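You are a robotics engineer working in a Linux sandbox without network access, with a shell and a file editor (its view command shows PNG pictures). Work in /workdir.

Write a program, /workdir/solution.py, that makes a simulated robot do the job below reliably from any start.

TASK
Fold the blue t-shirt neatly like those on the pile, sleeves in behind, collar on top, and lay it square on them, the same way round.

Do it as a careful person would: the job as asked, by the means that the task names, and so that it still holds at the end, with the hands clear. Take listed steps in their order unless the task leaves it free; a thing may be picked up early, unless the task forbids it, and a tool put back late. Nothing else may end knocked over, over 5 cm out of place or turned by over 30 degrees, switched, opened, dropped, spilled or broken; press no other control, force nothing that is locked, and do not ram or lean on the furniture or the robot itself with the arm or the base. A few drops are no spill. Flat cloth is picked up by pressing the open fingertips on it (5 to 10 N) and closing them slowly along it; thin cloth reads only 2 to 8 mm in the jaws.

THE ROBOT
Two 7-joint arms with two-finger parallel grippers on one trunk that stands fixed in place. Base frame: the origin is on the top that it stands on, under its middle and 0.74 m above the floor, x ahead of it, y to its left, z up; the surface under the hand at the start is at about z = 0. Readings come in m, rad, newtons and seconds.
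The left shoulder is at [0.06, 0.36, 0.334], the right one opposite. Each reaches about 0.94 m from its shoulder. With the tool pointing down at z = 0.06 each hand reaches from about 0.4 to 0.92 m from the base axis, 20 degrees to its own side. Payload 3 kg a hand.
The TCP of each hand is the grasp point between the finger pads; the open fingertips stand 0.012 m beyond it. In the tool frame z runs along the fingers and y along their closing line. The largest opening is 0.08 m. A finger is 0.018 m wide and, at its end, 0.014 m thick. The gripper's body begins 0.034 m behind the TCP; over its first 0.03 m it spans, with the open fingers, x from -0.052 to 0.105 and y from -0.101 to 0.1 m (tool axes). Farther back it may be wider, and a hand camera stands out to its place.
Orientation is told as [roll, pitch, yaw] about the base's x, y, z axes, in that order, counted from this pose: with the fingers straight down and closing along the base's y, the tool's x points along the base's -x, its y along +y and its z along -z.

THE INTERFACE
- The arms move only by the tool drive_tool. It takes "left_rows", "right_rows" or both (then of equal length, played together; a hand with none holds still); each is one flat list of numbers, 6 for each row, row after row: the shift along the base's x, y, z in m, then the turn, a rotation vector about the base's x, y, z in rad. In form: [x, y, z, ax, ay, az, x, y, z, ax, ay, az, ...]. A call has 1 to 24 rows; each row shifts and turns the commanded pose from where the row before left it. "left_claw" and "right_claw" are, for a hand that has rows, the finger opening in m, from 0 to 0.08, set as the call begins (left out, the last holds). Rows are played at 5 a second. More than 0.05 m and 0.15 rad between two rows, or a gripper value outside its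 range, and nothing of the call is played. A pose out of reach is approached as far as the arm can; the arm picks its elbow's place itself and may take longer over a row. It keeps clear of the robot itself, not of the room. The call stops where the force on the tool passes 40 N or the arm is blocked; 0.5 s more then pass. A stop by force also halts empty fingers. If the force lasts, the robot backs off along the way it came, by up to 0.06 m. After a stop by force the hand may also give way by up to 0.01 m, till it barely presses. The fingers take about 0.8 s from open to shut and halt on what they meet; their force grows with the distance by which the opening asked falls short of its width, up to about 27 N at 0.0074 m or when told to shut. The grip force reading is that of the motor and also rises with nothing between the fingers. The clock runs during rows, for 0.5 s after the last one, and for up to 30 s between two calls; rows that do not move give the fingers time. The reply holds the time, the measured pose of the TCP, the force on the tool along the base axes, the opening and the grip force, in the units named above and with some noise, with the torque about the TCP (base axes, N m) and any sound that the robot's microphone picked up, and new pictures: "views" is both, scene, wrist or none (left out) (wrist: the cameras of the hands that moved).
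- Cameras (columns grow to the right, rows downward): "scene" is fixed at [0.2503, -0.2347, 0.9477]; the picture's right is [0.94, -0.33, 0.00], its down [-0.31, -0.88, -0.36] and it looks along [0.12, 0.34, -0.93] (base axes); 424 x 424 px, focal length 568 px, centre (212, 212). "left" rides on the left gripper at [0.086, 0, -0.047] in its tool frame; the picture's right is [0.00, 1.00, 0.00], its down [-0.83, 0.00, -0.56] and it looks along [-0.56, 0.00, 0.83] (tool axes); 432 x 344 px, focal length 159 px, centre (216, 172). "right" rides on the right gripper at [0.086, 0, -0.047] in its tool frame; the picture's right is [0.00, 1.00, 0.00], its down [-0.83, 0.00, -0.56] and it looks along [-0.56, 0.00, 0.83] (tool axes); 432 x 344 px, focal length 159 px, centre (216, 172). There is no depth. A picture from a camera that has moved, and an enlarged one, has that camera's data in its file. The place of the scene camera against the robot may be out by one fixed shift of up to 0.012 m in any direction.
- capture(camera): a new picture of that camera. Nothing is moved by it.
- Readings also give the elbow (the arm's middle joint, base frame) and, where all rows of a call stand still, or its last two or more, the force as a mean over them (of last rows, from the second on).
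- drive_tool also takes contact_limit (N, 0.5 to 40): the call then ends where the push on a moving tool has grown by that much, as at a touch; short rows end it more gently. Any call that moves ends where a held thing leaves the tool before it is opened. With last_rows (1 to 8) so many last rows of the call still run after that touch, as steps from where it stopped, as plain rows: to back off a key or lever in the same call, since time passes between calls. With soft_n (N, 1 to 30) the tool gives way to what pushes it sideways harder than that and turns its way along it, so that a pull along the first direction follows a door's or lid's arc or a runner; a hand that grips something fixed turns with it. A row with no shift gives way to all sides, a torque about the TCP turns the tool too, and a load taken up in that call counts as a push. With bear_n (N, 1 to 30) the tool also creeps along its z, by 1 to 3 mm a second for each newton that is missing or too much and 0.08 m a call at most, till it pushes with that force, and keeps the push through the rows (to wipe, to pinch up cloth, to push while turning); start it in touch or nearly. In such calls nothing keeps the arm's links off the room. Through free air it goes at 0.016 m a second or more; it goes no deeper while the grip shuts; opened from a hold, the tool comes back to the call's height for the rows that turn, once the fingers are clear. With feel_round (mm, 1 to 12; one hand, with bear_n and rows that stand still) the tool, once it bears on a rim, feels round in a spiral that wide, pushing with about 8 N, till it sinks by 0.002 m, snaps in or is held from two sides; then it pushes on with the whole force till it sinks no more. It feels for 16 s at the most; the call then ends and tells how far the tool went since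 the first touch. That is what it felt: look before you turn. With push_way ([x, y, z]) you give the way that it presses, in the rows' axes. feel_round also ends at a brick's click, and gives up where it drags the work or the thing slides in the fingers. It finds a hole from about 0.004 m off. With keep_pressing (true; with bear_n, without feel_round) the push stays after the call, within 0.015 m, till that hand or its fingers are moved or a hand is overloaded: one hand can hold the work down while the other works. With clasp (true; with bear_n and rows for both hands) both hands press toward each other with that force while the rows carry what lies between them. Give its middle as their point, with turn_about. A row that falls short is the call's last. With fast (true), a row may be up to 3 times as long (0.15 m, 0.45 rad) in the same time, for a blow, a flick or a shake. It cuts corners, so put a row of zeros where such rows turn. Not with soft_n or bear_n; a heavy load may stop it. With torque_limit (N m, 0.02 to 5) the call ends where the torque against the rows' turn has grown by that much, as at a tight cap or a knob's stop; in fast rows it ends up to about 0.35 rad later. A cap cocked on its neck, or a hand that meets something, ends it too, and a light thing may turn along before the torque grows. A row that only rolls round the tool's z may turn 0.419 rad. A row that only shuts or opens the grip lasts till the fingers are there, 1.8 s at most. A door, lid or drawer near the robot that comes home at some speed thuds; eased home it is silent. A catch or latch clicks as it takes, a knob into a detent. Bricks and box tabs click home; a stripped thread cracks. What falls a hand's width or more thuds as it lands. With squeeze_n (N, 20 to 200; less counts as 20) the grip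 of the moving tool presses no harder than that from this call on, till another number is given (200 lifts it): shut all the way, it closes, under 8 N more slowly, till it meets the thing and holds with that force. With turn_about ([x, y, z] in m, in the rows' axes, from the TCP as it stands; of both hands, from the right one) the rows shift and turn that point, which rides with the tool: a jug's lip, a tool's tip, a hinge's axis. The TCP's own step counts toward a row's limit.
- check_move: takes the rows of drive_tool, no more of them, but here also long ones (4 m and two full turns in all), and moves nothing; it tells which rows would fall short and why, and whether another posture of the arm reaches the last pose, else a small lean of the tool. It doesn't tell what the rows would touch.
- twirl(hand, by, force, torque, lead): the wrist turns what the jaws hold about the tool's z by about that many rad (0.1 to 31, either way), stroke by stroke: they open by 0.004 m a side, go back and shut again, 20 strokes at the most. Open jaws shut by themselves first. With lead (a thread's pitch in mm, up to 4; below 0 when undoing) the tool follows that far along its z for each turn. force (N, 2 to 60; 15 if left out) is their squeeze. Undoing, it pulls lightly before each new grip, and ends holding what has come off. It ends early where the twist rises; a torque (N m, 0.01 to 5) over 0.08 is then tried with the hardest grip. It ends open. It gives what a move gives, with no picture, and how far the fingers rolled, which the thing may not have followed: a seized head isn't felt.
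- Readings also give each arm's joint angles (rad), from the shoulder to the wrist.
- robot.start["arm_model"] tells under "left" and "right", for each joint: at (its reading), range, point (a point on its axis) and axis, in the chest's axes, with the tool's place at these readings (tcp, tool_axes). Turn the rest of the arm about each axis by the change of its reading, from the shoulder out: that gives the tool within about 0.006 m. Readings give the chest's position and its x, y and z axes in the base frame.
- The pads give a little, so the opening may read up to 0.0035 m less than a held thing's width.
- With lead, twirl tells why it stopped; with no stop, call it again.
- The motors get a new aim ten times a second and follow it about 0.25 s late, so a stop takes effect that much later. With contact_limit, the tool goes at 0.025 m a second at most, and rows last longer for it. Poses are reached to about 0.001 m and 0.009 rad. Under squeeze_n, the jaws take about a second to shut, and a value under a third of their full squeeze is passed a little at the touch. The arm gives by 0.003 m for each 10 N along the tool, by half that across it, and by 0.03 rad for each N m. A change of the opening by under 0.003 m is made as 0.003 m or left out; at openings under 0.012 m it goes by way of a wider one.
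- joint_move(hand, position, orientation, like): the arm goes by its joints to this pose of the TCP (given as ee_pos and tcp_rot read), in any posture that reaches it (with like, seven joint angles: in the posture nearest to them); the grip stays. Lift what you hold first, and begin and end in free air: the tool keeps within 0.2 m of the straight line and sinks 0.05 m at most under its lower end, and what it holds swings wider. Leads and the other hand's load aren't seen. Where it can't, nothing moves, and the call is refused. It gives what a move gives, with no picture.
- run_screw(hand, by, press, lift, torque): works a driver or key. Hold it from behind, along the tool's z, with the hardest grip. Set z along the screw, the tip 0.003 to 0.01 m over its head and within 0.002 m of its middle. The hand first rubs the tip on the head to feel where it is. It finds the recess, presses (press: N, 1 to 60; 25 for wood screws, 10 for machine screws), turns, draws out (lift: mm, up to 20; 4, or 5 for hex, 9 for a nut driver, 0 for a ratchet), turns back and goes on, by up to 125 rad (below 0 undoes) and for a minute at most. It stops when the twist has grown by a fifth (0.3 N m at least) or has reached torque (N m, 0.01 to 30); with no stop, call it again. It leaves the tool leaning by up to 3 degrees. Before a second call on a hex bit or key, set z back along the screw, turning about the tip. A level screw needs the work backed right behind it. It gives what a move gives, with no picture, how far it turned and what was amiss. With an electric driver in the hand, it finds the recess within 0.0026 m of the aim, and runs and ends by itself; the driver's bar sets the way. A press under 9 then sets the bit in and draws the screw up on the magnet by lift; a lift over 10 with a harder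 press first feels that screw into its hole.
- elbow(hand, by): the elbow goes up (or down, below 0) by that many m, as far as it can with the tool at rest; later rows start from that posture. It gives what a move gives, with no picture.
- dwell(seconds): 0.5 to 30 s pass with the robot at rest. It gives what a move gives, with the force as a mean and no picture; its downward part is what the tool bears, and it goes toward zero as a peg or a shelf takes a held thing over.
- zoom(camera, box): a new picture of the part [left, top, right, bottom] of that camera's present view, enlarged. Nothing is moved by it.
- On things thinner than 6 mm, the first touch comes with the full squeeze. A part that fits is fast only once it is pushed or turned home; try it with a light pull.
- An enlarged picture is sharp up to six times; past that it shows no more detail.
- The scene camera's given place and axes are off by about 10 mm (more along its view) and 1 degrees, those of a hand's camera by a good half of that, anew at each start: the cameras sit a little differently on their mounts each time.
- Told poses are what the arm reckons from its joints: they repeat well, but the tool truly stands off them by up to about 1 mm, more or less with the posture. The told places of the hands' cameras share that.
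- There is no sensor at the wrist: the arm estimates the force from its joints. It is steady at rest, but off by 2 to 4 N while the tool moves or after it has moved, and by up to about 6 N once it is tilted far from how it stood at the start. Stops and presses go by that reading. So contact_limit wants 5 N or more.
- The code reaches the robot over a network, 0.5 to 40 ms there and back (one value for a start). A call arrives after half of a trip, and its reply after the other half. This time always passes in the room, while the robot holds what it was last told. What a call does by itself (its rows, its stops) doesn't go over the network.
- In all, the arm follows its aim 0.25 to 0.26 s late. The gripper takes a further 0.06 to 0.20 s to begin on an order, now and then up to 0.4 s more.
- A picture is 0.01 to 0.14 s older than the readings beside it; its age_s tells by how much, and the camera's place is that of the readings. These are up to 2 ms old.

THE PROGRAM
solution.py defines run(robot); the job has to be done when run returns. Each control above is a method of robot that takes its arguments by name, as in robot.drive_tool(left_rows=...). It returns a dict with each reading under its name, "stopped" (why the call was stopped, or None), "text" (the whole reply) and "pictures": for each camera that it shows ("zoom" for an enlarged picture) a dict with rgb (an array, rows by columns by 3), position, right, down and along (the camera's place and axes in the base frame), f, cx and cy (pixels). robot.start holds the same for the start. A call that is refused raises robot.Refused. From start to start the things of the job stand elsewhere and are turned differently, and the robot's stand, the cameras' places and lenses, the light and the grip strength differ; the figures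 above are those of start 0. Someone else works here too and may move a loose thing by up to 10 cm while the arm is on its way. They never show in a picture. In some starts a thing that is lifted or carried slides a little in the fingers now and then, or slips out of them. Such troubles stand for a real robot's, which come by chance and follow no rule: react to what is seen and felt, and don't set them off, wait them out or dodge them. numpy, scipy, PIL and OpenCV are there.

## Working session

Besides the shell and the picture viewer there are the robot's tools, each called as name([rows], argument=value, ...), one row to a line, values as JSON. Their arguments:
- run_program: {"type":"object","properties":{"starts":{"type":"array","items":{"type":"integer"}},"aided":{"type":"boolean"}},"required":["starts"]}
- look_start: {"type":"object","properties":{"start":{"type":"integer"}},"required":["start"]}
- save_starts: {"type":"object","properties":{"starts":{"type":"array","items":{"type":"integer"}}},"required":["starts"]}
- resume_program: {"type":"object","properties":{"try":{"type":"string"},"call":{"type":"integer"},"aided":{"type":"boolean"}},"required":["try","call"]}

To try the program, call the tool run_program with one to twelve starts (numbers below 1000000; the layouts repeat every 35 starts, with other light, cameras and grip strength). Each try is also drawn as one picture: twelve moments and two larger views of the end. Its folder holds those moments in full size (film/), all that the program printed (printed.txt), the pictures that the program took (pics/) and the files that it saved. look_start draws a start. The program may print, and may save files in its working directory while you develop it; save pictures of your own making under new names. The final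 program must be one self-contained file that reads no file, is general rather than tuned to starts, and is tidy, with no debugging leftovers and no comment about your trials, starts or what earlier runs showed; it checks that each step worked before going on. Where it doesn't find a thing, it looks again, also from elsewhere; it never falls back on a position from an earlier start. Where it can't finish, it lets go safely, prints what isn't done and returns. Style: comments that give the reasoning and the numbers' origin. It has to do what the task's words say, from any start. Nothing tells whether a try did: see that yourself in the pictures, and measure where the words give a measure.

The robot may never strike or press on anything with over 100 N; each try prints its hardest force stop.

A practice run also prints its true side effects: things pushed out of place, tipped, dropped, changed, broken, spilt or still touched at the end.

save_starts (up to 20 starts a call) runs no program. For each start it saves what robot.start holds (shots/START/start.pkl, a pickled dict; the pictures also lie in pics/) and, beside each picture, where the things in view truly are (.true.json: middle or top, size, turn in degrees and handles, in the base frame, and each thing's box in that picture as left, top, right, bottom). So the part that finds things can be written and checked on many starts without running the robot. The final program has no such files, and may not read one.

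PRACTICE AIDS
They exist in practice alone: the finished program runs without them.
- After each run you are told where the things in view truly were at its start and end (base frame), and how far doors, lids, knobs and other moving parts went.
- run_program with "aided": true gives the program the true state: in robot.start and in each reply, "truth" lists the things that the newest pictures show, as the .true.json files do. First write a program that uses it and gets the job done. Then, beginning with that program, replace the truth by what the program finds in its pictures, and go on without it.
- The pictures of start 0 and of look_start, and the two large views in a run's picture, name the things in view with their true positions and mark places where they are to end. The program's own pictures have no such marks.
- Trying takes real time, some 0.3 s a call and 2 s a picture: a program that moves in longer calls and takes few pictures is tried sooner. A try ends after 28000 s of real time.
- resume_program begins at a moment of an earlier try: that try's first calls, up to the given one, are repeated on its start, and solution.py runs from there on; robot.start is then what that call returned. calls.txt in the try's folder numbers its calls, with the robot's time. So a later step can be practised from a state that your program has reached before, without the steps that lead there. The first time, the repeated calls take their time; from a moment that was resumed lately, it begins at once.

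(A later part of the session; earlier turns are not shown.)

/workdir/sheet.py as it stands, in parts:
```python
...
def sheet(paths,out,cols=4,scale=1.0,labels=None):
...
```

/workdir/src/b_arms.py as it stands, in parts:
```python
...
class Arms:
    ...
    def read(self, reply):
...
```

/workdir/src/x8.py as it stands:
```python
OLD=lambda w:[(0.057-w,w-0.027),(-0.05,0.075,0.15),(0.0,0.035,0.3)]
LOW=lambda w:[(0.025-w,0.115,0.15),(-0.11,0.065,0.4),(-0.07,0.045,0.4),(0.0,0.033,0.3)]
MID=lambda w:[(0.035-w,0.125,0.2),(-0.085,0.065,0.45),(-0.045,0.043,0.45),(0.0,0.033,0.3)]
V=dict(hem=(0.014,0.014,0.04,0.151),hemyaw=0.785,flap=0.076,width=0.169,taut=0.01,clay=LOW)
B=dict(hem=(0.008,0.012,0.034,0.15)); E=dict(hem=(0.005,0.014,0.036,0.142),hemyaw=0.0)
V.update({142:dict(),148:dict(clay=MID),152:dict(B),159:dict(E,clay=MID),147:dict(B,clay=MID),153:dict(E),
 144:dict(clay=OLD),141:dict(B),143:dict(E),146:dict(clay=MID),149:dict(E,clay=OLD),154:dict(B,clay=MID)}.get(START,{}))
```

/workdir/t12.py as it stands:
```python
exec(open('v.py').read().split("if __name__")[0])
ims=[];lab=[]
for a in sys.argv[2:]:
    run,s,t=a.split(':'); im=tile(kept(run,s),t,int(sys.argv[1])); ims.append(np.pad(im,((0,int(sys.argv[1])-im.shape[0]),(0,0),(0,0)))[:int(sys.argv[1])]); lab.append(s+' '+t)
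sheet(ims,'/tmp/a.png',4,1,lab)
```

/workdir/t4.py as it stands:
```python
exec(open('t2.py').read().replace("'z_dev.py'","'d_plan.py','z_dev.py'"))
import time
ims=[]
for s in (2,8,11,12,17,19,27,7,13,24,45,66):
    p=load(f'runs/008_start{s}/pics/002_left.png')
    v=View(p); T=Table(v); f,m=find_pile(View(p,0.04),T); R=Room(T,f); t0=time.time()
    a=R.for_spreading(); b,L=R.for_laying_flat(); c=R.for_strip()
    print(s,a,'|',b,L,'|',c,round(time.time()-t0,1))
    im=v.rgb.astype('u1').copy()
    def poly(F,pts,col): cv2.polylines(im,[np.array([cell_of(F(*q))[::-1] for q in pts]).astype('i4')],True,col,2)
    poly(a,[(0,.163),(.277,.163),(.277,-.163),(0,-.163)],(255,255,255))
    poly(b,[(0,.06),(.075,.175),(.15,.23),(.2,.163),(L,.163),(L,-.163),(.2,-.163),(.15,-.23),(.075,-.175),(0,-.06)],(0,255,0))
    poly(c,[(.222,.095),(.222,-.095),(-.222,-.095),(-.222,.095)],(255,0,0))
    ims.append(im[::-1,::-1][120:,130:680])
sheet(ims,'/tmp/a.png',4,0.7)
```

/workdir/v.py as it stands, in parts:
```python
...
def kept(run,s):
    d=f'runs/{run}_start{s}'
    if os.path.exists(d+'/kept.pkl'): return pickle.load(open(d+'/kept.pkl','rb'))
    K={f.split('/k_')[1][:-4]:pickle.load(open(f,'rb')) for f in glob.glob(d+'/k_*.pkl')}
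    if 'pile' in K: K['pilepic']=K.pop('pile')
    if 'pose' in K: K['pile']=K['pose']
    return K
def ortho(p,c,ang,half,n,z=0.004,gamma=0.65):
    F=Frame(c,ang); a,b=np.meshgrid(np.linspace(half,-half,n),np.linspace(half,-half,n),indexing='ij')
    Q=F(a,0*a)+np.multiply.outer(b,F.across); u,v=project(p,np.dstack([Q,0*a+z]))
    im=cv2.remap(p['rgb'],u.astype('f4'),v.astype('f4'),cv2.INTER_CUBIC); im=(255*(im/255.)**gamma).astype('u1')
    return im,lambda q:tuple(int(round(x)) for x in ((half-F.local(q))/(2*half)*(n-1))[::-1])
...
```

run_program(starts=[142,148,152,159,147,153,144,141,143,146,149,154])

```text
start 142: the program ran to its end; ended at 329 s after 182 calls; force stops 0; side effects: none; picture: runs/014_start142/film.png
truly, at the start (base frame, m): blue t-shirt middle [0.253, 0.055, 0.035], its own corners (two of the hem, then the upper outer ends) [[0.287, -0.012, 0.002], [0.251, 0.047, 0.001], [0.309, 0.146, 0.001], [0.208, -0.035, 0.001]], the middle of its top edge [0.23, 0.145, 0.002], 21% lying open; folded blue t-shirt middle [0.549, 0.193, 0.037], turned 42.0 degrees; folded blue t-shirt middle [0.549, 0.208, 0.016], turned 40.0 degrees; t-shirt board middle [0.547, 0.2, 0.003], turned 41.0 degrees
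truly, at the end (base frame, m): blue t-shirt middle [0.374, 0.038, 0.004], its own corners (two of the hem, then the upper outer ends) [[0.495, -0.132, -0.073], [0.322, -0.03, 0.016], [0.389, 0.28, 0.001], [0.251, -0.14, 0.008]], the middle of its top edge [0.223, 0.106, 0.008], 62% lying open; folded blue t-shirt middle [0.559, 0.216, 0.037], turned 49.0 degrees; folded blue t-shirt middle [0.553, 0.218, 0.016], turned 44.0 degrees; t-shirt board middle [0.547, 0.2, 0.003], turned 41.0 degrees
fold_sides: a hand fell short by 0.077 m; looking again
Not done: the shirt is not folded

start 148: the program ran to its end; ended at 144 s after 86 calls; force stops 0; side effects: none; picture: runs/014_start148/film.png
truly, at the start (base frame, m): blue t-shirt middle [0.223, 0.094, 0.035], its own corners (two of the hem, then the upper outer ends) [[0.283, 0.049, 0.002], [0.226, 0.086, 0.001], [0.235, 0.2, 0.001], [0.222, -0.007, 0.001]], the middle of its top edge [0.164, 0.165, 0.002], 21% lying open; folded blue t-shirt middle [0.541, 0.245, 0.037], turned 69.0 degrees; folded blue t-shirt middle [0.535, 0.257, 0.016], turned 67.0 degrees; t-shirt board middle [0.536, 0.25, 0.003], turned 68.0 degrees
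truly, at the end (base frame, m): blue t-shirt middle [0.547, 0.242, 0.066], its own corners (two of the hem, then the upper outer ends) [[0.474, 0.189, 0.066], [0.511, 0.317, 0.052], [0.513, 0.236, 0.059], [0.536, 0.316, 0.068]], the middle of its top edge [0.447, 0.282, 0.049], 26% lying open; folded blue t-shirt middle [0.541, 0.245, 0.037], turned 69.0 degrees; folded blue t-shirt middle [0.535, 0.257, 0.016], turned 67.0 degrees; t-shirt board middle [0.536, 0.25, 0.003], turned 68.0 degrees
The shirt lies folded on the pile.

start 152: the program ran to its end; ended at 137 s after 86 calls; force stops 0; side effects: none; picture: runs/014_start152/film.png
truly, at the start (base frame, m): blue t-shirt middle [0.281, 0.046, 0.035], its own corners (two of the hem, then the upper outer ends) [[0.348, 0.01, 0.002], [0.285, 0.038, 0.001], [0.275, 0.153, 0.001], [0.296, -0.054, 0.001]], the middle of its top edge [0.211, 0.106, 0.002], 21% lying open; folded blue t-shirt middle [0.596, 0.249, 0.037], turned 59.0 degrees; folded blue t-shirt middle [0.586, 0.258, 0.016], turned 56.0 degrees; t-shirt board middle [0.592, 0.256, 0.003], turned 58.0 degrees
truly, at the end (base frame, m): blue t-shirt middle [0.601, 0.247, 0.065], its own corners (two of the hem, then the upper outer ends) [[0.522, 0.244, 0.057], [0.567, 0.326, 0.056], [0.56, 0.272, 0.055], [0.571, 0.323, 0.069]], the middle of its top edge [0.513, 0.307, 0.049], 25% lying open; folded blue t-shirt middle [0.596, 0.249, 0.037], turned 59.0 degrees; folded blue t-shirt middle [0.586, 0.258, 0.016], turned 56.0 degrees; t-shirt board middle [0.592, 0.256, 0.003], turned 58.0 degrees
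The shirt lies folded on the pile.

start 159: the program ran to its end; ended at 133 s after 86 calls; force stops 0; side effects: none; picture: runs/014_start159/film.png
truly, at the start (base frame, m): blue t-shirt middle [0.333, 0.074, 0.035], its own corners (two of the hem, then the upper outer ends) [[0.401, 0.042, 0.002], [0.337, 0.066, 0.001], [0.321, 0.18, 0.001], [0.354, -0.025, 0.001]], the middle of its top edge [0.26, 0.13, 0.002], 21% lying open; folded blue t-shirt middle [0.583, 0.197, 0.037], turned 57.0 degrees; folded blue t-shirt middle [0.572, 0.206, 0.016], turned 54.0 degrees; t-shirt board middle [0.579, 0.204, 0.003], turned 56.0 degrees
truly, at the end (base frame, m): blue t-shirt middle [0.59, 0.198, 0.066], its own corners (two of the hem, then the upper outer ends) [[0.521, 0.209, 0.065], [0.558, 0.28, 0.049], [0.538, 0.202, 0.064], [0.566, 0.282, 0.065]], the middle of its top edge [0.515, 0.26, 0.049], 24% lying open; folded blue t-shirt middle [0.583, 0.197, 0.037], turned 57.0 degrees; folded blue t-shirt middle [0.572, 0.206, 0.016], turned 54.0 degrees; t-shirt board middle [0.579, 0.204, 0.003], turned 56.0 degrees
The shirt lies folded on the pile.

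start 147: the program ran to its end; ended at 347 s after 204 calls; force stops 0; side effects: tee pile was pushed out of place; picture: runs/014_start147/film.png
truly, at the start (base frame, m): blue t-shirt middle [0.391, -0.215, 0.035], its own corners (two of the hem, then the upper outer ends) [[0.466, -0.216, 0.002], [0.398, -0.22, 0.001], [0.337, -0.123, 0.001], [0.45, -0.297, 0.001]], the middle of its top edge [0.301, -0.193, 0.002], 21% lying open; folded blue t-shirt middle [0.387, 0.145, 0.037], turned 102.0 degrees; folded blue t-shirt middle [0.374, 0.144, 0.016], turned 100.0 degrees; t-shirt board middle [0.38, 0.147, 0.003], turned 101.0 degrees
truly, at the end (base frame, m): blue t-shirt middle [0.449, -0.125, 0.003], its own corners (two of the hem, then the upper outer ends) [[0.517, 0.115, 0.009], [0.272, 0.014, 0.022], [0.256, -0.283, 0.008], [0.642, -0.14, -0.081]], the middle of its top edge [0.513, -0.299, 0.002], 83% lying open; folded blue t-shirt middle [0.393, 0.212, 0.037], turned 78.0 degrees; folded blue t-shirt middle [0.369, 0.145, 0.016], turned 99.0 degrees; t-shirt board middle [0.38, 0.147, 0.003], turned 101.0 degrees
Not done: the shirt is not folded

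start 153: the program ran to its end; ended at 334 s after 208 calls; force stops 0; side effects: none; picture: runs/014_start153/film.png
truly, at the start (base frame, m): blue t-shirt middle [0.22, -0.005, 0.035], its own corners (two of the hem, then the upper outer ends) [[0.295, 0.002, 0.002], [0.227, -0.009, 0.001], [0.156, 0.081, 0.001], [0.288, -0.08, 0.001]], the middle of its top edge [0.129, 0.007, 0.002], 21% lying open
truly, at the end (base frame, m): blue t-shirt middle [0.367, -0.028, 0.014], its own corners (two of the hem, then the upper outer ends) [[0.343, -0.179, 0.002], [0.447, -0.145, 0.004], [0.479, 0.015, 0.001], [0.194, -0.07, 0.007]], the middle of its top edge [0.336, 0.051, 0.008], 51% lying open; folded blue t-shirt middle [0.316, 0.309, 0.037], turned 107.0 degrees; folded blue t-shirt middle [0.302, 0.309, 0.016], turned 104.0 degrees; t-shirt board middle [0.308, 0.31, 0.003], turned 105.0 degrees
stack: a hand fell short by 0.134 m; looking again
spread: the right hand holds no cloth; looking again
spread: the left hand holds no cloth; looking again
spread: the left hand holds no cloth; looking again
Not done: the shirt is not folded

start 144: the program ran to its end; ended at 150 s after 103 calls; force stops 0; side effects: none; picture: runs/014_start144/film.png
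truly, at the start (base frame, m): blue t-shirt middle [0.381, 0.13, 0.035], its own corners (two of the hem, then the upper outer ends) [[0.455, 0.147, 0.002], [0.39, 0.127, 0.001], [0.307, 0.207, 0.001], [0.458, 0.065, 0.001]], the middle of its top edge [0.289, 0.13, 0.002], 21% lying open; folded blue t-shirt middle [0.438, 0.498, 0.037], turned 87.0 degrees; t-shirt board middle [0.432, 0.502, 0.003], turned 85.0 degrees
truly, at the end (base frame, m): blue t-shirt middle [0.443, 0.508, 0.069], its own corners (two of the hem, then the upper outer ends) [[0.386, 0.506, 0.049], [0.373, 0.54, 0.049], [0.399, 0.509, 0.069], [0.394, 0.551, 0.078]], the middle of its top edge [0.311, 0.518, 0.048], 28% lying open; folded blue t-shirt middle [0.438, 0.498, 0.037], turned 87.0 degrees; folded blue t-shirt middle [0.428, 0.51, 0.016], turned 84.0 degrees; t-shirt board middle [0.432, 0.502, 0.003], turned 85.0 degrees
stack: a hand fell short by 0.095 m; looking again
Not done: the shirt was not found

start 141: the program ran to its end; ended at 143 s after 86 calls; force stops 0; side effects: none; picture: runs/014_start141/film.png
truly, at the start (base frame, m): blue t-shirt middle [0.404, -0.038, 0.035], its own corners (two of the hem, then the upper outer ends) [[0.478, -0.054, 0.002], [0.41, -0.044, 0.001], [0.37, 0.063, 0.001], [0.445, -0.13, 0.001]], the middle of its top edge [0.321, 0.002, 0.002], 21% lying open; folded blue t-shirt middle [0.384, 0.317, 0.037], turned 117.0 degrees; folded blue t-shirt middle [0.372, 0.322, 0.016], turned 115.0 degrees; t-shirt board middle [0.376, 0.317, 0.003], turned 116.0 degrees
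truly, at the end (base frame, m): blue t-shirt middle [0.385, 0.333, 0.065], its own corners (two of the hem, then the upper outer ends) [[0.308, 0.291, 0.06], [0.311, 0.299, 0.062], [0.316, 0.318, 0.064], [0.342, 0.358, 0.081]], the middle of its top edge [0.268, 0.284, 0.053], 27% lying open; folded blue t-shirt middle [0.384, 0.317, 0.037], turned 117.0 degrees; folded blue t-shirt middle [0.372, 0.322, 0.016], turned 115.0 degrees; t-shirt board middle [0.376, 0.317, 0.003], turned 116.0 degrees
Not done: it sticks out over the pile by 0.024 m; it lies askew

start 143: the program ran to its end; ended at 293 s after 200 calls; force stops 3, the hardest at 40 N; side effects: none; picture: runs/014_start143/film.png
truly, at the start (base frame, m): blue t-shirt middle [0.28, 0.098, 0.035], its own corners (two of the hem, then the upper outer ends) [[0.355, 0.107, 0.002], [0.287, 0.094, 0.001], [0.215, 0.183, 0.001], [0.349, 0.024, 0.001]], the middle of its top edge [0.189, 0.109, 0.002], 21% lying open; folded blue t-shirt middle [0.411, 0.35, 0.037], turned 94.0 degrees; t-shirt board middle [0.404, 0.353, 0.003], turned 93.0 degrees
truly, at the end (base frame, m): blue t-shirt middle [0.424, -0.038, 0.007], its own corners (two of the hem, then the upper outer ends) [[0.282, 0.119, 0.002], [0.458, 0.205, 0.003], [0.367, -0.098, 0.027], [0.286, -0.188, 0.009]], the middle of its top edge [0.543, -0.226, 0.007], 69% lying open; folded blue t-shirt middle [0.387, 0.358, 0.037], turned 88.0 degrees; folded blue t-shirt middle [0.383, 0.352, 0.016], turned 90.0 degrees; t-shirt board middle [0.395, 0.344, 0.003], turned 90.0 degrees
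fold_sides: a hand fell short by 0.234 m; looking again
Not done: the shirt is not folded

start 146: the program ran to its end; ended at 308 s after 208 calls; force stops 0; side effects: none; picture: runs/014_start146/film.png
truly, at the start (base frame, m): blue t-shirt middle [0.368, -0.027, 0.035], its own corners (two of the hem, then the upper outer ends) [[0.442, -0.012, 0.002], [0.377, -0.03, 0.001], [0.296, 0.052, 0.001], [0.443, -0.095, 0.001]], the middle of its top edge [0.276, -0.024, 0.002], 21% lying open; folded blue t-shirt middle [0.381, 0.334, 0.037], turned 80.0 degrees; folded blue t-shirt middle [0.373, 0.348, 0.016], turned 78.0 degrees; t-shirt board middle [0.375, 0.339, 0.003], turned 79.0 degrees
truly, at the end (base frame, m): blue t-shirt middle [0.464, -0.044, 0.008], its own corners (two of the hem, then the upper outer ends) [[0.463, 0.176, 0.002], [0.427, 0.144, 0.004], [0.386, -0.161, 0.018], [0.313, -0.095, 0.005]], the middle of its top edge [0.531, -0.239, 0.002], 59% lying open; folded blue t-shirt middle [0.381, 0.334, 0.037], turned 80.0 degrees; folded blue t-shirt middle [0.373, 0.348, 0.016], turned 78.0 degrees; t-shirt board middle [0.375, 0.339, 0.003], turned 79.0 degrees
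fold_sides: a hand fell short by 0.234 m; looking again
Not done: the shirt is not folded

start 149: the program ran to its end; ended at 197 s after 145 calls; force stops 0; side effects: none; picture: runs/014_start149/film.png
truly, at the start (base frame, m): blue t-shirt middle [0.359, 0.08, 0.035], its own corners (two of the hem, then the upper outer ends) [[0.433, 0.064, 0.002], [0.365, 0.074, 0.001], [0.325, 0.182, 0.001], [0.4, -0.012, 0.001]], the middle of its top edge [0.276, 0.12, 0.002], 21% lying open; folded blue t-shirt middle [0.351, 0.39, 0.037], turned 96.0 degrees; folded blue t-shirt middle [0.338, 0.393, 0.016], turned 94.0 degrees; t-shirt board middle [0.344, 0.393, 0.003], turned 95.0 degrees
truly, at the end (base frame, m): blue t-shirt middle [0.446, 0.002, 0.026], its own corners (two of the hem, then the upper outer ends) [[0.324, -0.027, 0.01], [0.47, 0.04, 0.01], [0.322, 0.016, 0.004], [0.468, -0.034, 0.029]], the middle of its top edge [0.435, -0.021, 0.056], 22% lying open; folded blue t-shirt middle [0.351, 0.39, 0.037], turned 96.0 degrees; folded blue t-shirt middle [0.338, 0.393, 0.016], turned 94.0 degrees; t-shirt board middle [0.344, 0.393, 0.003], turned 95.0 degrees
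fold_sides: the left hand holds no cloth; looking again
spread: the shirt has moved; looking again
spread: the shirt has moved; looking again
spread: the shirt has moved; looking again
spread: the shirt has moved; looking again
spread: the shirt has moved; looking again
spread: the shirt has moved; looking again
spread: the shirt has moved; looking again
spread: the shirt has moved; looking again
spread: the shirt has moved; looking again
Not done: the shirt is not folded

start 154: the program ran to its end; ended at 131 s after 86 calls; force stops 0; side effects: none; picture: runs/014_start154/film.png
truly, at the start (base frame, m): blue t-shirt middle [0.27, -0.035, 0.035], its own corners (two of the hem, then the upper outer ends) [[0.345, -0.04, 0.002], [0.276, -0.041, 0.001], [0.22, 0.059, 0.001], [0.325, -0.12, 0.001]], the middle of its top edge [0.181, -0.009, 0.002], 21% lying open; folded blue t-shirt middle [0.384, 0.397, 0.037], turned 86.0 degrees; folded blue t-shirt middle [0.374, 0.409, 0.016], turned 84.0 degrees; t-shirt board middle [0.377, 0.401, 0.003], turned 85.0 degrees
truly, at the end (base frame, m): blue t-shirt middle [0.393, 0.405, 0.063], its own corners (two of the hem, then the upper outer ends) [[0.303, 0.403, 0.053], [0.31, 0.405, 0.06], [0.334, 0.419, 0.075], [0.369, 0.442, 0.065]], the middle of its top edge [0.271, 0.399, 0.05], 28% lying open; folded blue t-shirt middle [0.384, 0.397, 0.037], turned 86.0 degrees; folded blue t-shirt middle [0.374, 0.409, 0.016], turned 84.0 degrees; t-shirt board middle [0.377, 0.401, 0.003], turned 85.0 degrees
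The shirt lies folded on the pile.
```

```bash
cd /workdir; for s in 142 153 144 143 146 147 149; do echo "== $s"; grep -B3 -m1 "TROUBLE" runs/014_start$s/log.txt | cut -c1-260; grep STAGE runs/014_start$s/log.txt | cut -c7-12 | tr '\n' ' '; echo; done
```

```text
== 142
   TEXT ['right hand out of reach, approached as far as the arm can: row 2 (row 2: joint 1 at its end (1 is at the shoulder); short by 0.023 m and 0.035 rad)']
[  822  94.8]  | l [ 0.495 -0.054  0.083] y-169 F[-0.2 -0.5  0.8] o2.8 | r [ 0.154 -0.126  0.077] y24 F[-0.3  0.2  1.8] o3.7
   TEXT ['right hand out of reach, approached as far as the arm can: row 1 (row 1: joint 1 at its end (1 is at the shoulder); short by 0.019 m and 0.07 rad)']
TROUBLE a hand fell short by 0.077 m
spread lay_fl fold_s spread spread spread spread spread spread spread spread spread 
== 153
   TEXT ['left hand out of reach, approached as far as the arm can: row 1 (row 1: the arm would meet the other arm; short by 0.004 m and 0.157 rad)', 'right hand out of reach, approached as far as the arm can: row 1 (row 1: the arm would meet the other arm; sh
[ 1417 199.3]  | l [0.214 0.201 0.307] y-59 F[-5.9  5.5  5.7] o4.4 | r [0.27  0.108 0.303] y122 F[ 4.4 -6.2 -9.9] o4.4
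   TEXT ['left hand out of reach, approached as far as the arm can: row 1 (row 1: the arm would meet the other arm; short by 0.003 m and 0.297 rad)', 'right hand out of reach, approached as far as the arm can: row 1 (row 1: the arm would meet the other arm; sh
TROUBLE a hand fell short by 0.134 m
spread lay_fl fold_s fold_s fold_s stack spread spread lay_fl spread spread spread 
== 144
   TEXT ['right hand out of reach, approached as far as the arm can: row 1 (row 1: the arm is stretched; short by 0.008 m and 0.052 rad)']
[ 1036 132.4]  | l [0.523 0.542 0.125] y-94 F[-0.5 -0.6 -0.7] o30.1 | r [0.515 0.44  0.126] y87 F[ 0.4 -3.2 -2.1] o29.9
   TEXT ['right hand out of reach, approached as far as the arm can: row 1 (row 1: the arm is stretched; short by 0.004 m and 0.052 rad)']
TROUBLE a hand fell short by 0.095 m
spread lay_fl fold_s stack 
== 143
   TEXT ['right hand out of reach, approached as far as the arm can: row 1 (row 1: joint 1, 2 at its end (1 is at the shoulder); short by 0.031 m and 0.14 rad)']
[ 1021 124.7]  | l [0.352 0.159 0.166] y-120 F[ 0.6 -2.1 -0.1] o2.4 | r [ 0.179 -0.185  0.188] y60 F[-0.2  1.7  0.2] o3.6
   TEXT ["right hand out of reach, approached as far as the arm can: row 1 (row 1: the arm would meet the robot's body; short by 0.03 m and 0.244 rad)"]
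TROUBLE a hand fell short by 0.234 m
spread lay_fl fold_s fold_s spread spread spread spread spread spread spread spread 
== 146
   TEXT ["right hand out of reach, approached as far as the arm can: row 1 (row 1: the arm would meet the robot's body; short by 0.011 m and 0.105 rad)"]
[ 1145 158.9]  | l [0.403 0.148 0.167] y-125 F[ 0.3 -0.9 -1.8] o2.3 | r [ 0.197 -0.16   0.175] y55 F[ 0.6 -0.1 -1. ] o3.2
   TEXT ["right hand out of reach, approached as far as the arm can: row 1 (row 1: the arm would meet the robot's body; short by 0.011 m and 0.227 rad)"]
TROUBLE a hand fell short by 0.234 m
spread lay_fl fold_s fold_s fold_s spread spread spread spread spread spread spread 
== 147
spread lay_fl fold_s fold_s spread fold_s lay_fl spread spread spread spread lay_fl 
== 149
[  753  91.2]  | l [ 0.533 -0.153  0.047] y-186 F[ 1.7  1.2 -0.4] o0.0 | r [ 0.148 -0.116  0.043] y-6 F[ 0.6 -0.5 -0.5] o3.9
   TEXT ["right hand out of reach, approached as far as the arm can: row 1 (row 1: the arm would meet the robot's body; short by 0.028 m and 0.122 rad)"]
[  775  93.5]  | l [ 0.56  -0.135  0.151] y-186 F[ 1.4  1.1 -1.1] o0.0 | r [ 0.178 -0.09   0.151] y-6 F[-0.1 -0.6  0.9] o3.9
TROUBLE the left hand holds no cloth
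spread lay_fl fold_s spread spread spread spread spread spread spread spread spread 
```

```bash
cd /workdir; python3 v.py 014 flat,strip,end 148,152,159,141,154,144 260 6
```

```text
(no output)
```

View /tmp/a.png

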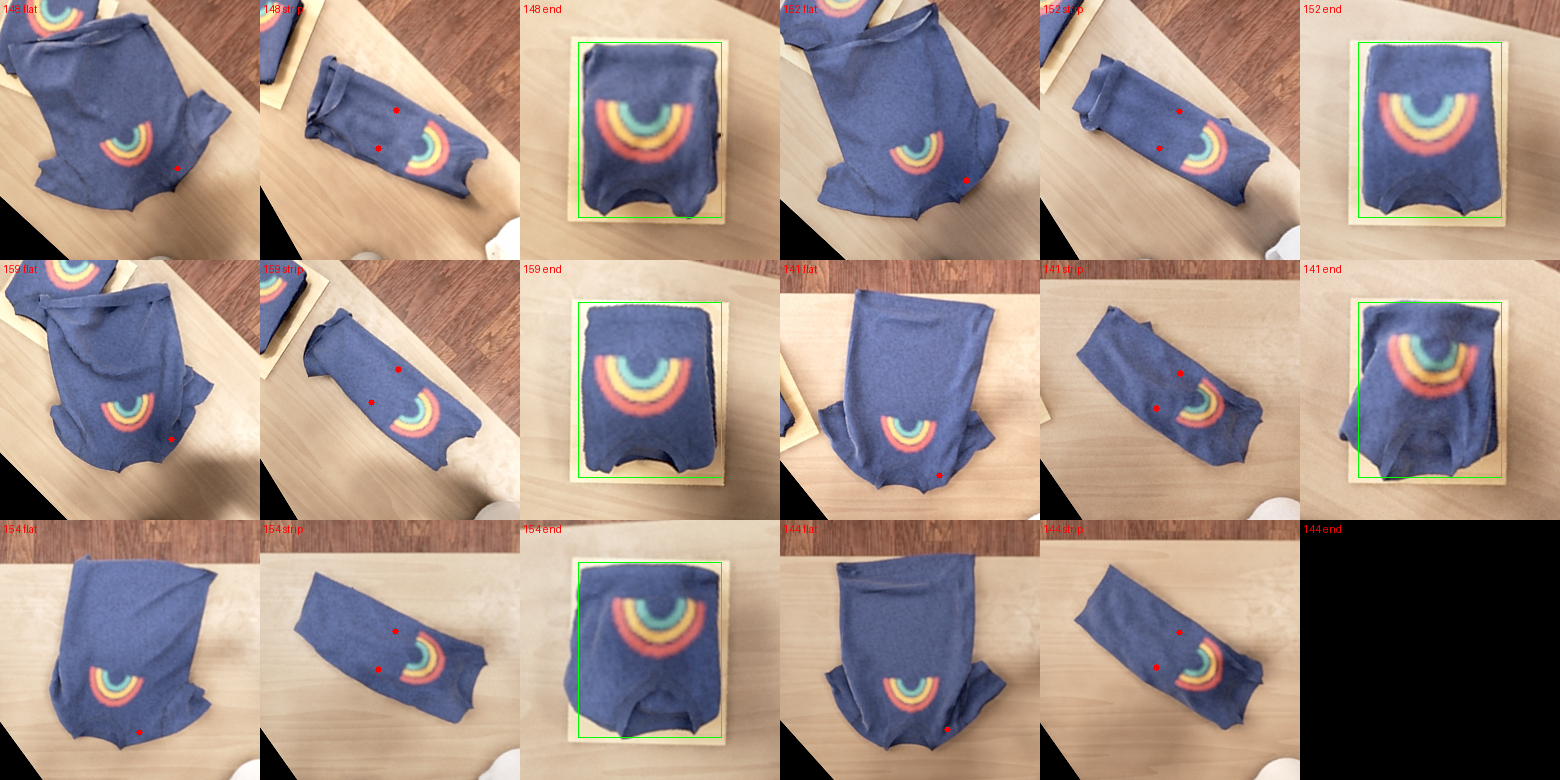

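```bash
cd /workdir; for s in 141 154 144 152 159 148; do echo "== $s"; grep -A30 "^span" runs/014_start$s/log.txt | grep -v TEXT | cut -c1-175 | awk 'NR==1||(NR>=4&&NR<=9)'; grep "^strip (\|^end" runs/014_start$s/log.txt | cut -c1-150;  grep -A8 "^strip (" runs/014_start$s/log.txt | grep -o 'o[0-9.]*' | tr '\n' ' '; echo; done | cut -c1-160; python3 t12.py 400 014:141:strip 014:154:strip 014:144:strip 014:143:flat_ 014:146:flat_ 014:153:flat_ 014:147:flat_ 014:142:heap_
```

```text
== 141
span 0.379 0.375 folded False
[  657  89.6]  | l [ 0.542 -0.169  0.015] y-189 F[-0.8  1.5  4.3] o2.3 | r [ 0.171 -0.11   0.043] y-7 F[-0.2  0.4 -0.3] o4.3
[  675  91.7]  | l [ 0.579 -0.144  0.149] y-189 F[-0.7  0.2 -2.2] o2.0 | r [ 0.202 -0.084  0.15 ] y-6 F[ 0.   1.1 -2. ] o4.3
[  695  93.8]  | l [0.55 0.03 0.38] y-125 F[-0.1 -0.7 -1.4] o2.0 | r [ 0.331 -0.283  0.38 ] y55 F[-1.3  0.6 -1.9] o4.0
[  701  94.5]  | l [0.553 0.033 0.38 ] y-125 F[-1.7 -0.6 -1.3] o2.0 | r [ 0.329 -0.286  0.38 ] y55 F[-1.1  1.1 -1. ] o4.0
strip at (0.370, -0.090) at 55 deg half 0.194
[  746  99.1]  | l [0.559 0.027 0.033] y-125 F[-1.4  0.9 -0.2] o2.0 | r [ 0.337 -0.291  0.033] y55 F[-1.7  0.4 -2. ] o4.0
strip (0.241, -0.290) at 55 deg print [ 0.138 -0.013] edges [-0.091  0.083] [-0.083  0.087] [-0.086  0.088] [-0.087  0.088] [-0.087  0.083] [-0.097  0
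end out 0.024 print 0.028 -0.001 -11.0
o60.1 o60.1 o60.1 o60.1 o6.3 o4.3 o5.9 o4.3 o5.9 o4.3 o5.0 o4.3 o5.0 o4.3 
== 154
span 0.375 0.375 folded False
[  694  82.6]  | l [ 0.518 -0.188  0.015] y-191 F[-0.6 -0.2  3.5] o2.9 | r [ 0.15  -0.116  0.044] y-7 F[ 0.1 -0.8 -2.8] o3.5
[  709  84.2]  | l [ 0.555 -0.164  0.15 ] y-191 F[-0.4 -0.8  0.6] o2.9 | r [ 0.181 -0.092  0.15 ] y-7 F[ 1.  -1.7 -2.8] o3.5
[  734  86.8]  | l [0.508 0.1   0.379] y-115 F[ 1.   0.5 -0.6] o2.9 | r [ 0.347 -0.245  0.38 ] y65 F[-0.7 -1.  -3.6] o3.4
[  739  87.5]  | l [0.508 0.101 0.379] y-115 F[ 0.  -1.1  0. ] o2.9 | r [ 0.346 -0.246  0.379] y65 F[-0.3 -0.3 -3.9] o3.4
strip at (0.350, -0.050) at 65 deg half 0.192
[  788  91.8]  | l [0.516 0.097 0.033] y-115 F[-0.7 -0.9  0.3] o2.9 | r [ 0.354 -0.251  0.033] y65 F[-1.8 -1.1 -0.3] o3.4
strip (0.254, -0.265) at 65 deg print [ 0.137 -0.013] edges [-0.095  0.087] [-0.088  0.089] [-0.089  0.093] [-0.09   0.091] [-0.093  0.086] [-0.094  0
end out 0.018 print 0.029 -0.011 -3.0
o60.0 o59.5 o60.0 o59.5 o6.2 o3.5 o5.1 o3.5 o5.1 o3.5 o4.8 o3.5 o4.8 o3.5 
== 144
span 0.374 0.373 folded False
[  650  88.8]  | l [ 0.565 -0.087  0.015] y-178 F[0.  0.4 4.2] o2.8 | r [ 0.191 -0.095  0.043] y2 F[-0.9  0.7  0.6] o3.5
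[  675  91.1]  | l [ 0.597 -0.055  0.148] y-178 F[ 1.3 -0.3 -1.1] o2.8 | r [ 0.217 -0.065  0.15 ] y2 F[-0.7 -1.5  1.9] o3.5
[  700  93.6]  | l [0.551 0.041 0.38 ] y-125 F[ 0.5 -0.1 -1. ] o2.8 | r [ 0.334 -0.27   0.38 ] y55 F[-0.4  1.1 -0.4] o3.2
[  705  94.3]  | l [0.552 0.042 0.379] y-125 F[ 0.2 -0.4 -1.1] o2.8 | r [ 0.332 -0.272  0.38 ] y55 F[-0.9  0.4  0.8] o3.2
strip at (0.370, -0.080) at 55 deg half 0.192
[  746  98.4]  | l [0.56  0.037 0.036] y-125 F[-0.3 -1.   0.3] o2.8 | r [ 0.34  -0.277  0.035] y55 F[-1.9 -1.1  2.7] o3.2
strip (0.249, -0.282) at 57 deg print [ 0.134 -0.009] edges [-0.086  0.081] [-0.08   0.082] [-0.083  0.084] [-0.084  0.087] [-0.086  0.081] [-0.088  0
o60.0 o60.0 o59.8 o60.0 o7.8 o3.9 o7.8 o3.9 o7.8 o3.9 o7.1 o3.9 o o o7.1 o3.9 
== 152
span 0.379 0.384 folded False
[  703  86.6]  | l [0.551 0.068 0.014] y-158 F[-2.2  0.2  2.7] o2.5 | r [ 0.196 -0.077  0.043] y24 F[-2.9  0.3 -0.8] o4.0
[  720  88.0]  | l [0.57  0.109 0.149] y-158 F[-2.4  0.3 -0.3] o2.5 | r [ 0.209 -0.039  0.15 ] y24 F[-2.   0.1 -0.8] o4.0
[  741  90.2]  | l [0.491 0.088 0.38 ] y-120 F[-3.6 -0.8 -1.2] o2.5 | r [ 0.297 -0.249  0.38 ] y60 F[-0.7 -1.   0.4] o4.0
[  746  90.9]  | l [0.492 0.088 0.38 ] y-120 F[-3.5 -0.7  0.1] o2.5 | r [ 0.297 -0.249  0.38 ] y60 F[-0.8 -1.5  0.6] o4.0
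strip at (0.320, -0.050) at 60 deg half 0.195
[  787  95.4]  | l [0.499 0.085 0.033] y-120 F[-2.2  0.  -0.5] o2.5 | r [ 0.304 -0.253  0.033] y60 F[-3.   0.5 -1. ] o4.0
strip (0.230, -0.248) at 61 deg print [0.124 0.002] edges [-0.078  0.079] [-0.085  0.077] [-0.075  0.079] [-0.078  0.079] [-0.079  0.076] [-0.081  0.0
end out -0.0 print 0.008 0.004 0.0
o59.8 o59.8 o59.8 o59.8 o7.6 o6.8 o6.8 o6.8 o6.8 o6.8 o6.8 o6.8 o6.8 o6.5 
== 159
span 0.372 0.337 folded False
[  700  82.1]  | l [0.513 0.01  0.017] y-162 F[-0.1  1.   6.6] o3.4 | r [ 0.191 -0.091  0.043] y19 F[ 0.6 -3.4  1. ] o3.7
[  720  83.9]  | l [0.534 0.049 0.147] y-162 F[ 0.9 -1.2  2. ] o3.2 | r [ 0.208 -0.054  0.15 ] y19 F[-1.5 -1.4 -0.1] o3.7
[  744  86.3]  | l [ 0.53 -0.01  0.38] y-130 F[-0.5 -0.1 -3.2] o3.2 | r [ 0.31  -0.271  0.38 ] y50 F[-0.4 -0.6  0.4] o3.5
[  757  87.6]  | l [0.542 0.005 0.381] y-130 F[-0.8 -3.9  0. ] o2.9 | r [ 0.297 -0.286  0.381] y50 F[ 1.1  2.  -0.4] o3.5
strip at (0.350, -0.100) at 50 deg half 0.191
[  807  92.0]  | l [0.55  0.    0.033] y-130 F[ 1.3 -0.4  0.3] o2.9 | r [ 0.304 -0.292  0.033] y50 F[-0.4 -0.8  1.2] o3.5
strip (0.244, -0.264) at 50 deg print [0.119 0.004] edges [-0.081  0.075] [-0.079  0.08 ] [-0.075  0.081] [-0.074  0.074] [-0.072  0.067] [-0.07   0.0
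end out -0.001 print 0.005 0.011 -2.0
o60.0 o60.0 o60.0 o60.0 o7.5 o7.7 o7.4 o7.2 o7.4 o7.2 o6.9 o7.0 o6.7 o7.0 
== 148
span 0.378 0.347 folded False
[  803  94.1]  | l [0.5   0.045 0.016] y-153 F[ 1.  -1.8  3.4] o2.9 | r [ 0.187 -0.107  0.043] y30 F[0.1 1.4 0.5] o3.6
[  819  95.7]  | l [0.514 0.088 0.147] y-153 F[-0.1 -1.3 -3.4] o2.9 | r [ 0.199 -0.068  0.15 ] y30 F[ 0.5  1.6 -0.9] o3.6
[  838  97.9]  | l [0.463 0.062 0.38 ] y-120 F[-0.6 -1.7 -2.4] o2.9 | r [ 0.285 -0.242  0.38 ] y59 F[ 0.   1.8 -0.6] o3.6
[  847  99.1]  | l [0.471 0.076 0.38 ] y-120 F[-3.7 -4.4 -1.8] o2.9 | r [ 0.277 -0.257  0.38 ] y60 F[1.2 4.3 1.4] o3.6
strip at (0.300, -0.060) at 60 deg half 0.193
[  893 103.7]  | l [0.478 0.073 0.032] y-120 F[-1.5 -2.4 -0.8] o2.9 | r [ 0.286 -0.262  0.032] y60 F[0.5 3.3 2.2] o3.6
strip (0.227, -0.247) at 64 deg print [0.115 0.003] edges [-0.073  0.07 ] [-0.079  0.077] [-0.079  0.084] [-0.086  0.084] [-0.088  0.086] [-0.088  0.0
end out -0.001 print -0.003 0.009 -4.0
o60.1 o59.8 o60.1 o59.8 o6.8 o6.1 o6.8 o5.4 o6.5 o5.4 o6.5 o5.0 o6.5 o5.0 
```

View /tmp/a.png

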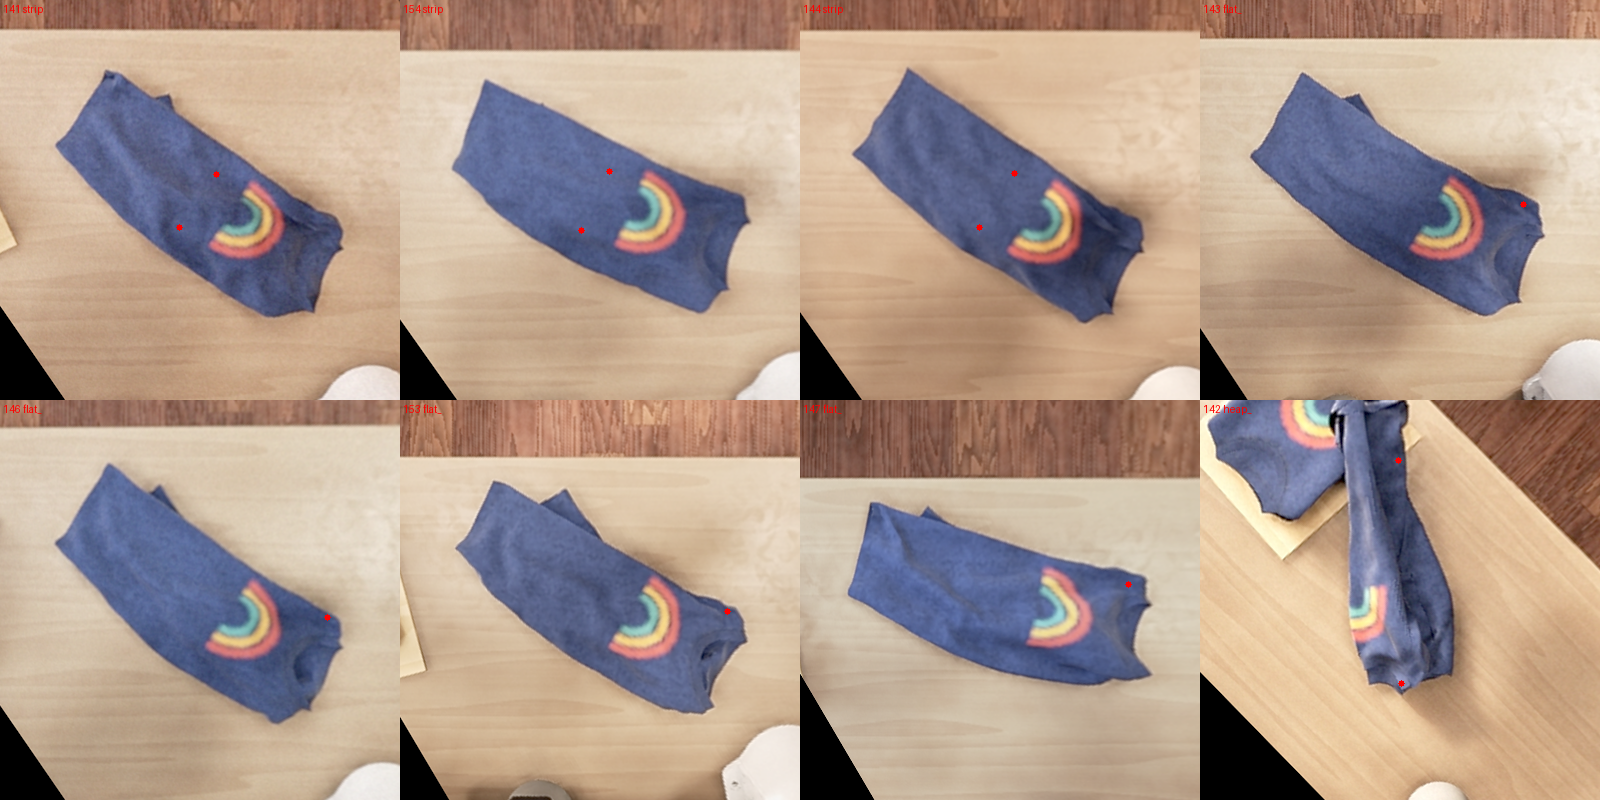

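```bash
cd /workdir; for s in 141 154 144 143 146 153 147 142 149 148 152 159; do echo $s $(grep -m1 -A5 "^span" runs/014_start$s/log.txt | grep -v TEXT | sed -n '2,5p' | sed 's/| r.*//' | sed -E 's/.*\| l \[[^]]* ([0-9.]+) *\] y\S+ F\[[^]]*[ ]([-0-9.]+) *\] /z\1 F\2 /'); done; python3 v.py 014 3overl,3hangl 141,154,144,143,146,153,152,148,159 262 6
```

```text
141 z0.07 F0. o29.7 z0.015 F3.9 o29.7 z0.015 F4.3 o2.3 z0.149 F-2.2 o2.0
154 z0.07 F0.8 o30.2 z0.015 F2.6 o30.2 z0.015 F3.5 o2.9 z0.15 F0.6 o2.9
144 z0.071 F1.7 o29.7 z0.015 F5.2 o29.7 z0.015 F4.2 o2.8 z0.148 F-1.1 o2.8
143 z0.07 F0.2 o30.0 z0.015 F3.3 o30.0 z0.015 F3.4 o2.6 z0.148 F-1.2 o2.6
146 z0.07 F-0.7 o29.7 z0.016 F5. o29.7 z0.016 F3.7 o2.4 z0.148 F-0.6 o2.4
153 z0.072 F-1. o29.8 z0.015 F7.1 o29.6 z0.015 F6.1 o2.2 z0.147 F-0.9 o1.8
147 z0.073 F2.5 o29.9 z0.018 F6. o29.9 z0.017 F4.4 o2.6 z0.147 F1. o2.6
142 z0.071 F0.9 o29.8 z0.016 F5.7 o29.6 z0.017 F5.2 o2.8 z0.047 F-1.7 o2.8
149 z0.07 F-0.4 o30.2 z0.015 F2.9 o30.2 z0.015 F3.1 o1.3 z0.047 F-0.4 o0.0
148 z0.071 F-1.6 o29.9 z0.016 F5. o29.9 z0.016 F3.4 o2.9 z0.147 F-3.4 o2.9
152 z0.071 F0.3 o29.9 z0.014 F2.6 o29.9 z0.014 F2.7 o2.5 z0.149 F-0.3 o2.5
159 z0.07 F0.1 o30.2 z0.017 F9.3 o29.9 z0.017 F6.6 o3.4 z0.147 F2. o3.2
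```

View /tmp/a.png

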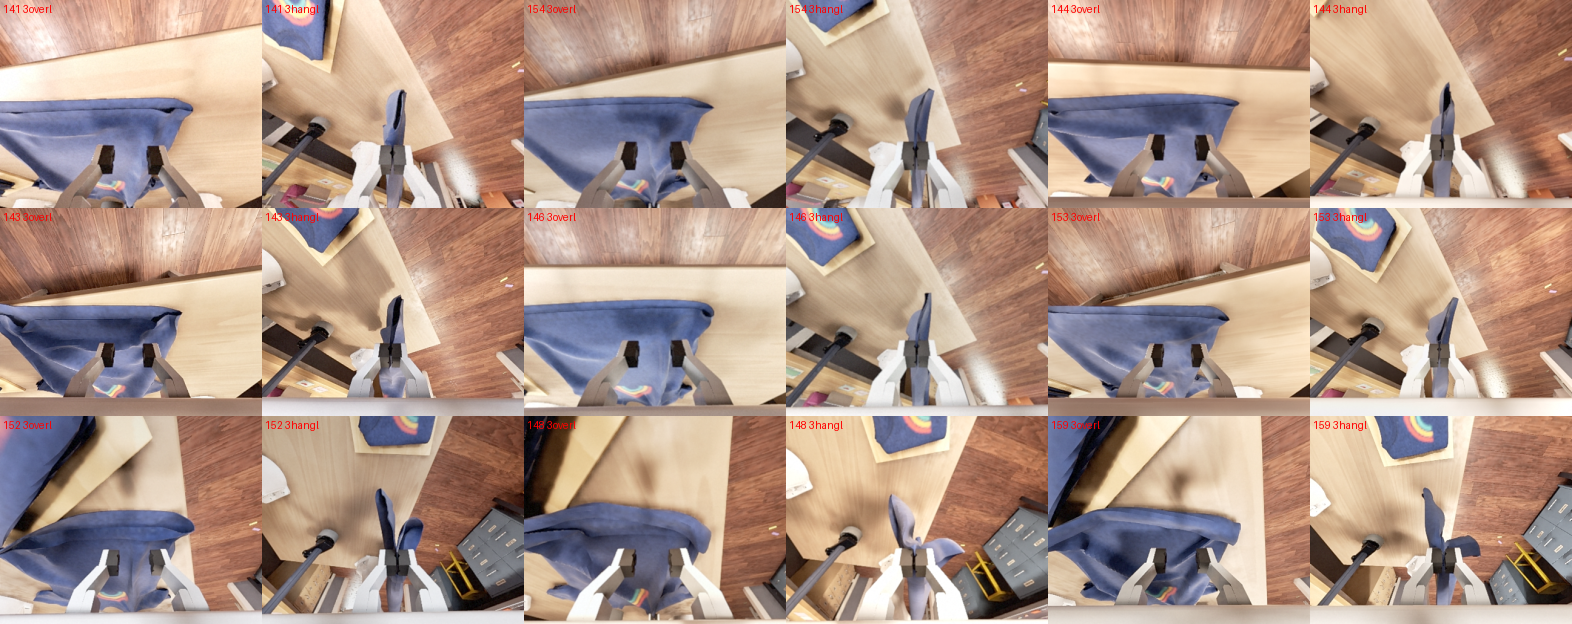

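```bash
cd /workdir; cat > t18.py <<'E'
exec(open('v.py').read().split("if __name__")[0])
ims=[];lab=[]
for rs in sys.argv[1:]:
    run,s=rs.split(':'); K=kept(run,s); p=K['flat2']; m=p['marks'][-1]
    im,px=ortho(p,m+[-.01,.03],0,.125,500,.004,.6); im=im[120:380].copy()
    g=im.astype('f4'); g=(g-g.mean((0,1)))*1.0+g.mean((0,1)); 
    q=px(m); cv2.circle(im,(q[0],q[1]-120),3,(255,0,0),-1); ims.append(im); lab.append(s)
sheet(ims,'/tmp/a.png',3,1,lab)
E
python3 t18.py 014:141 014:154 014:144 014:143 014:146 014:153 014:147 014:149 014:152 013:135 013:132 013:133
```

```text
(no output)
```

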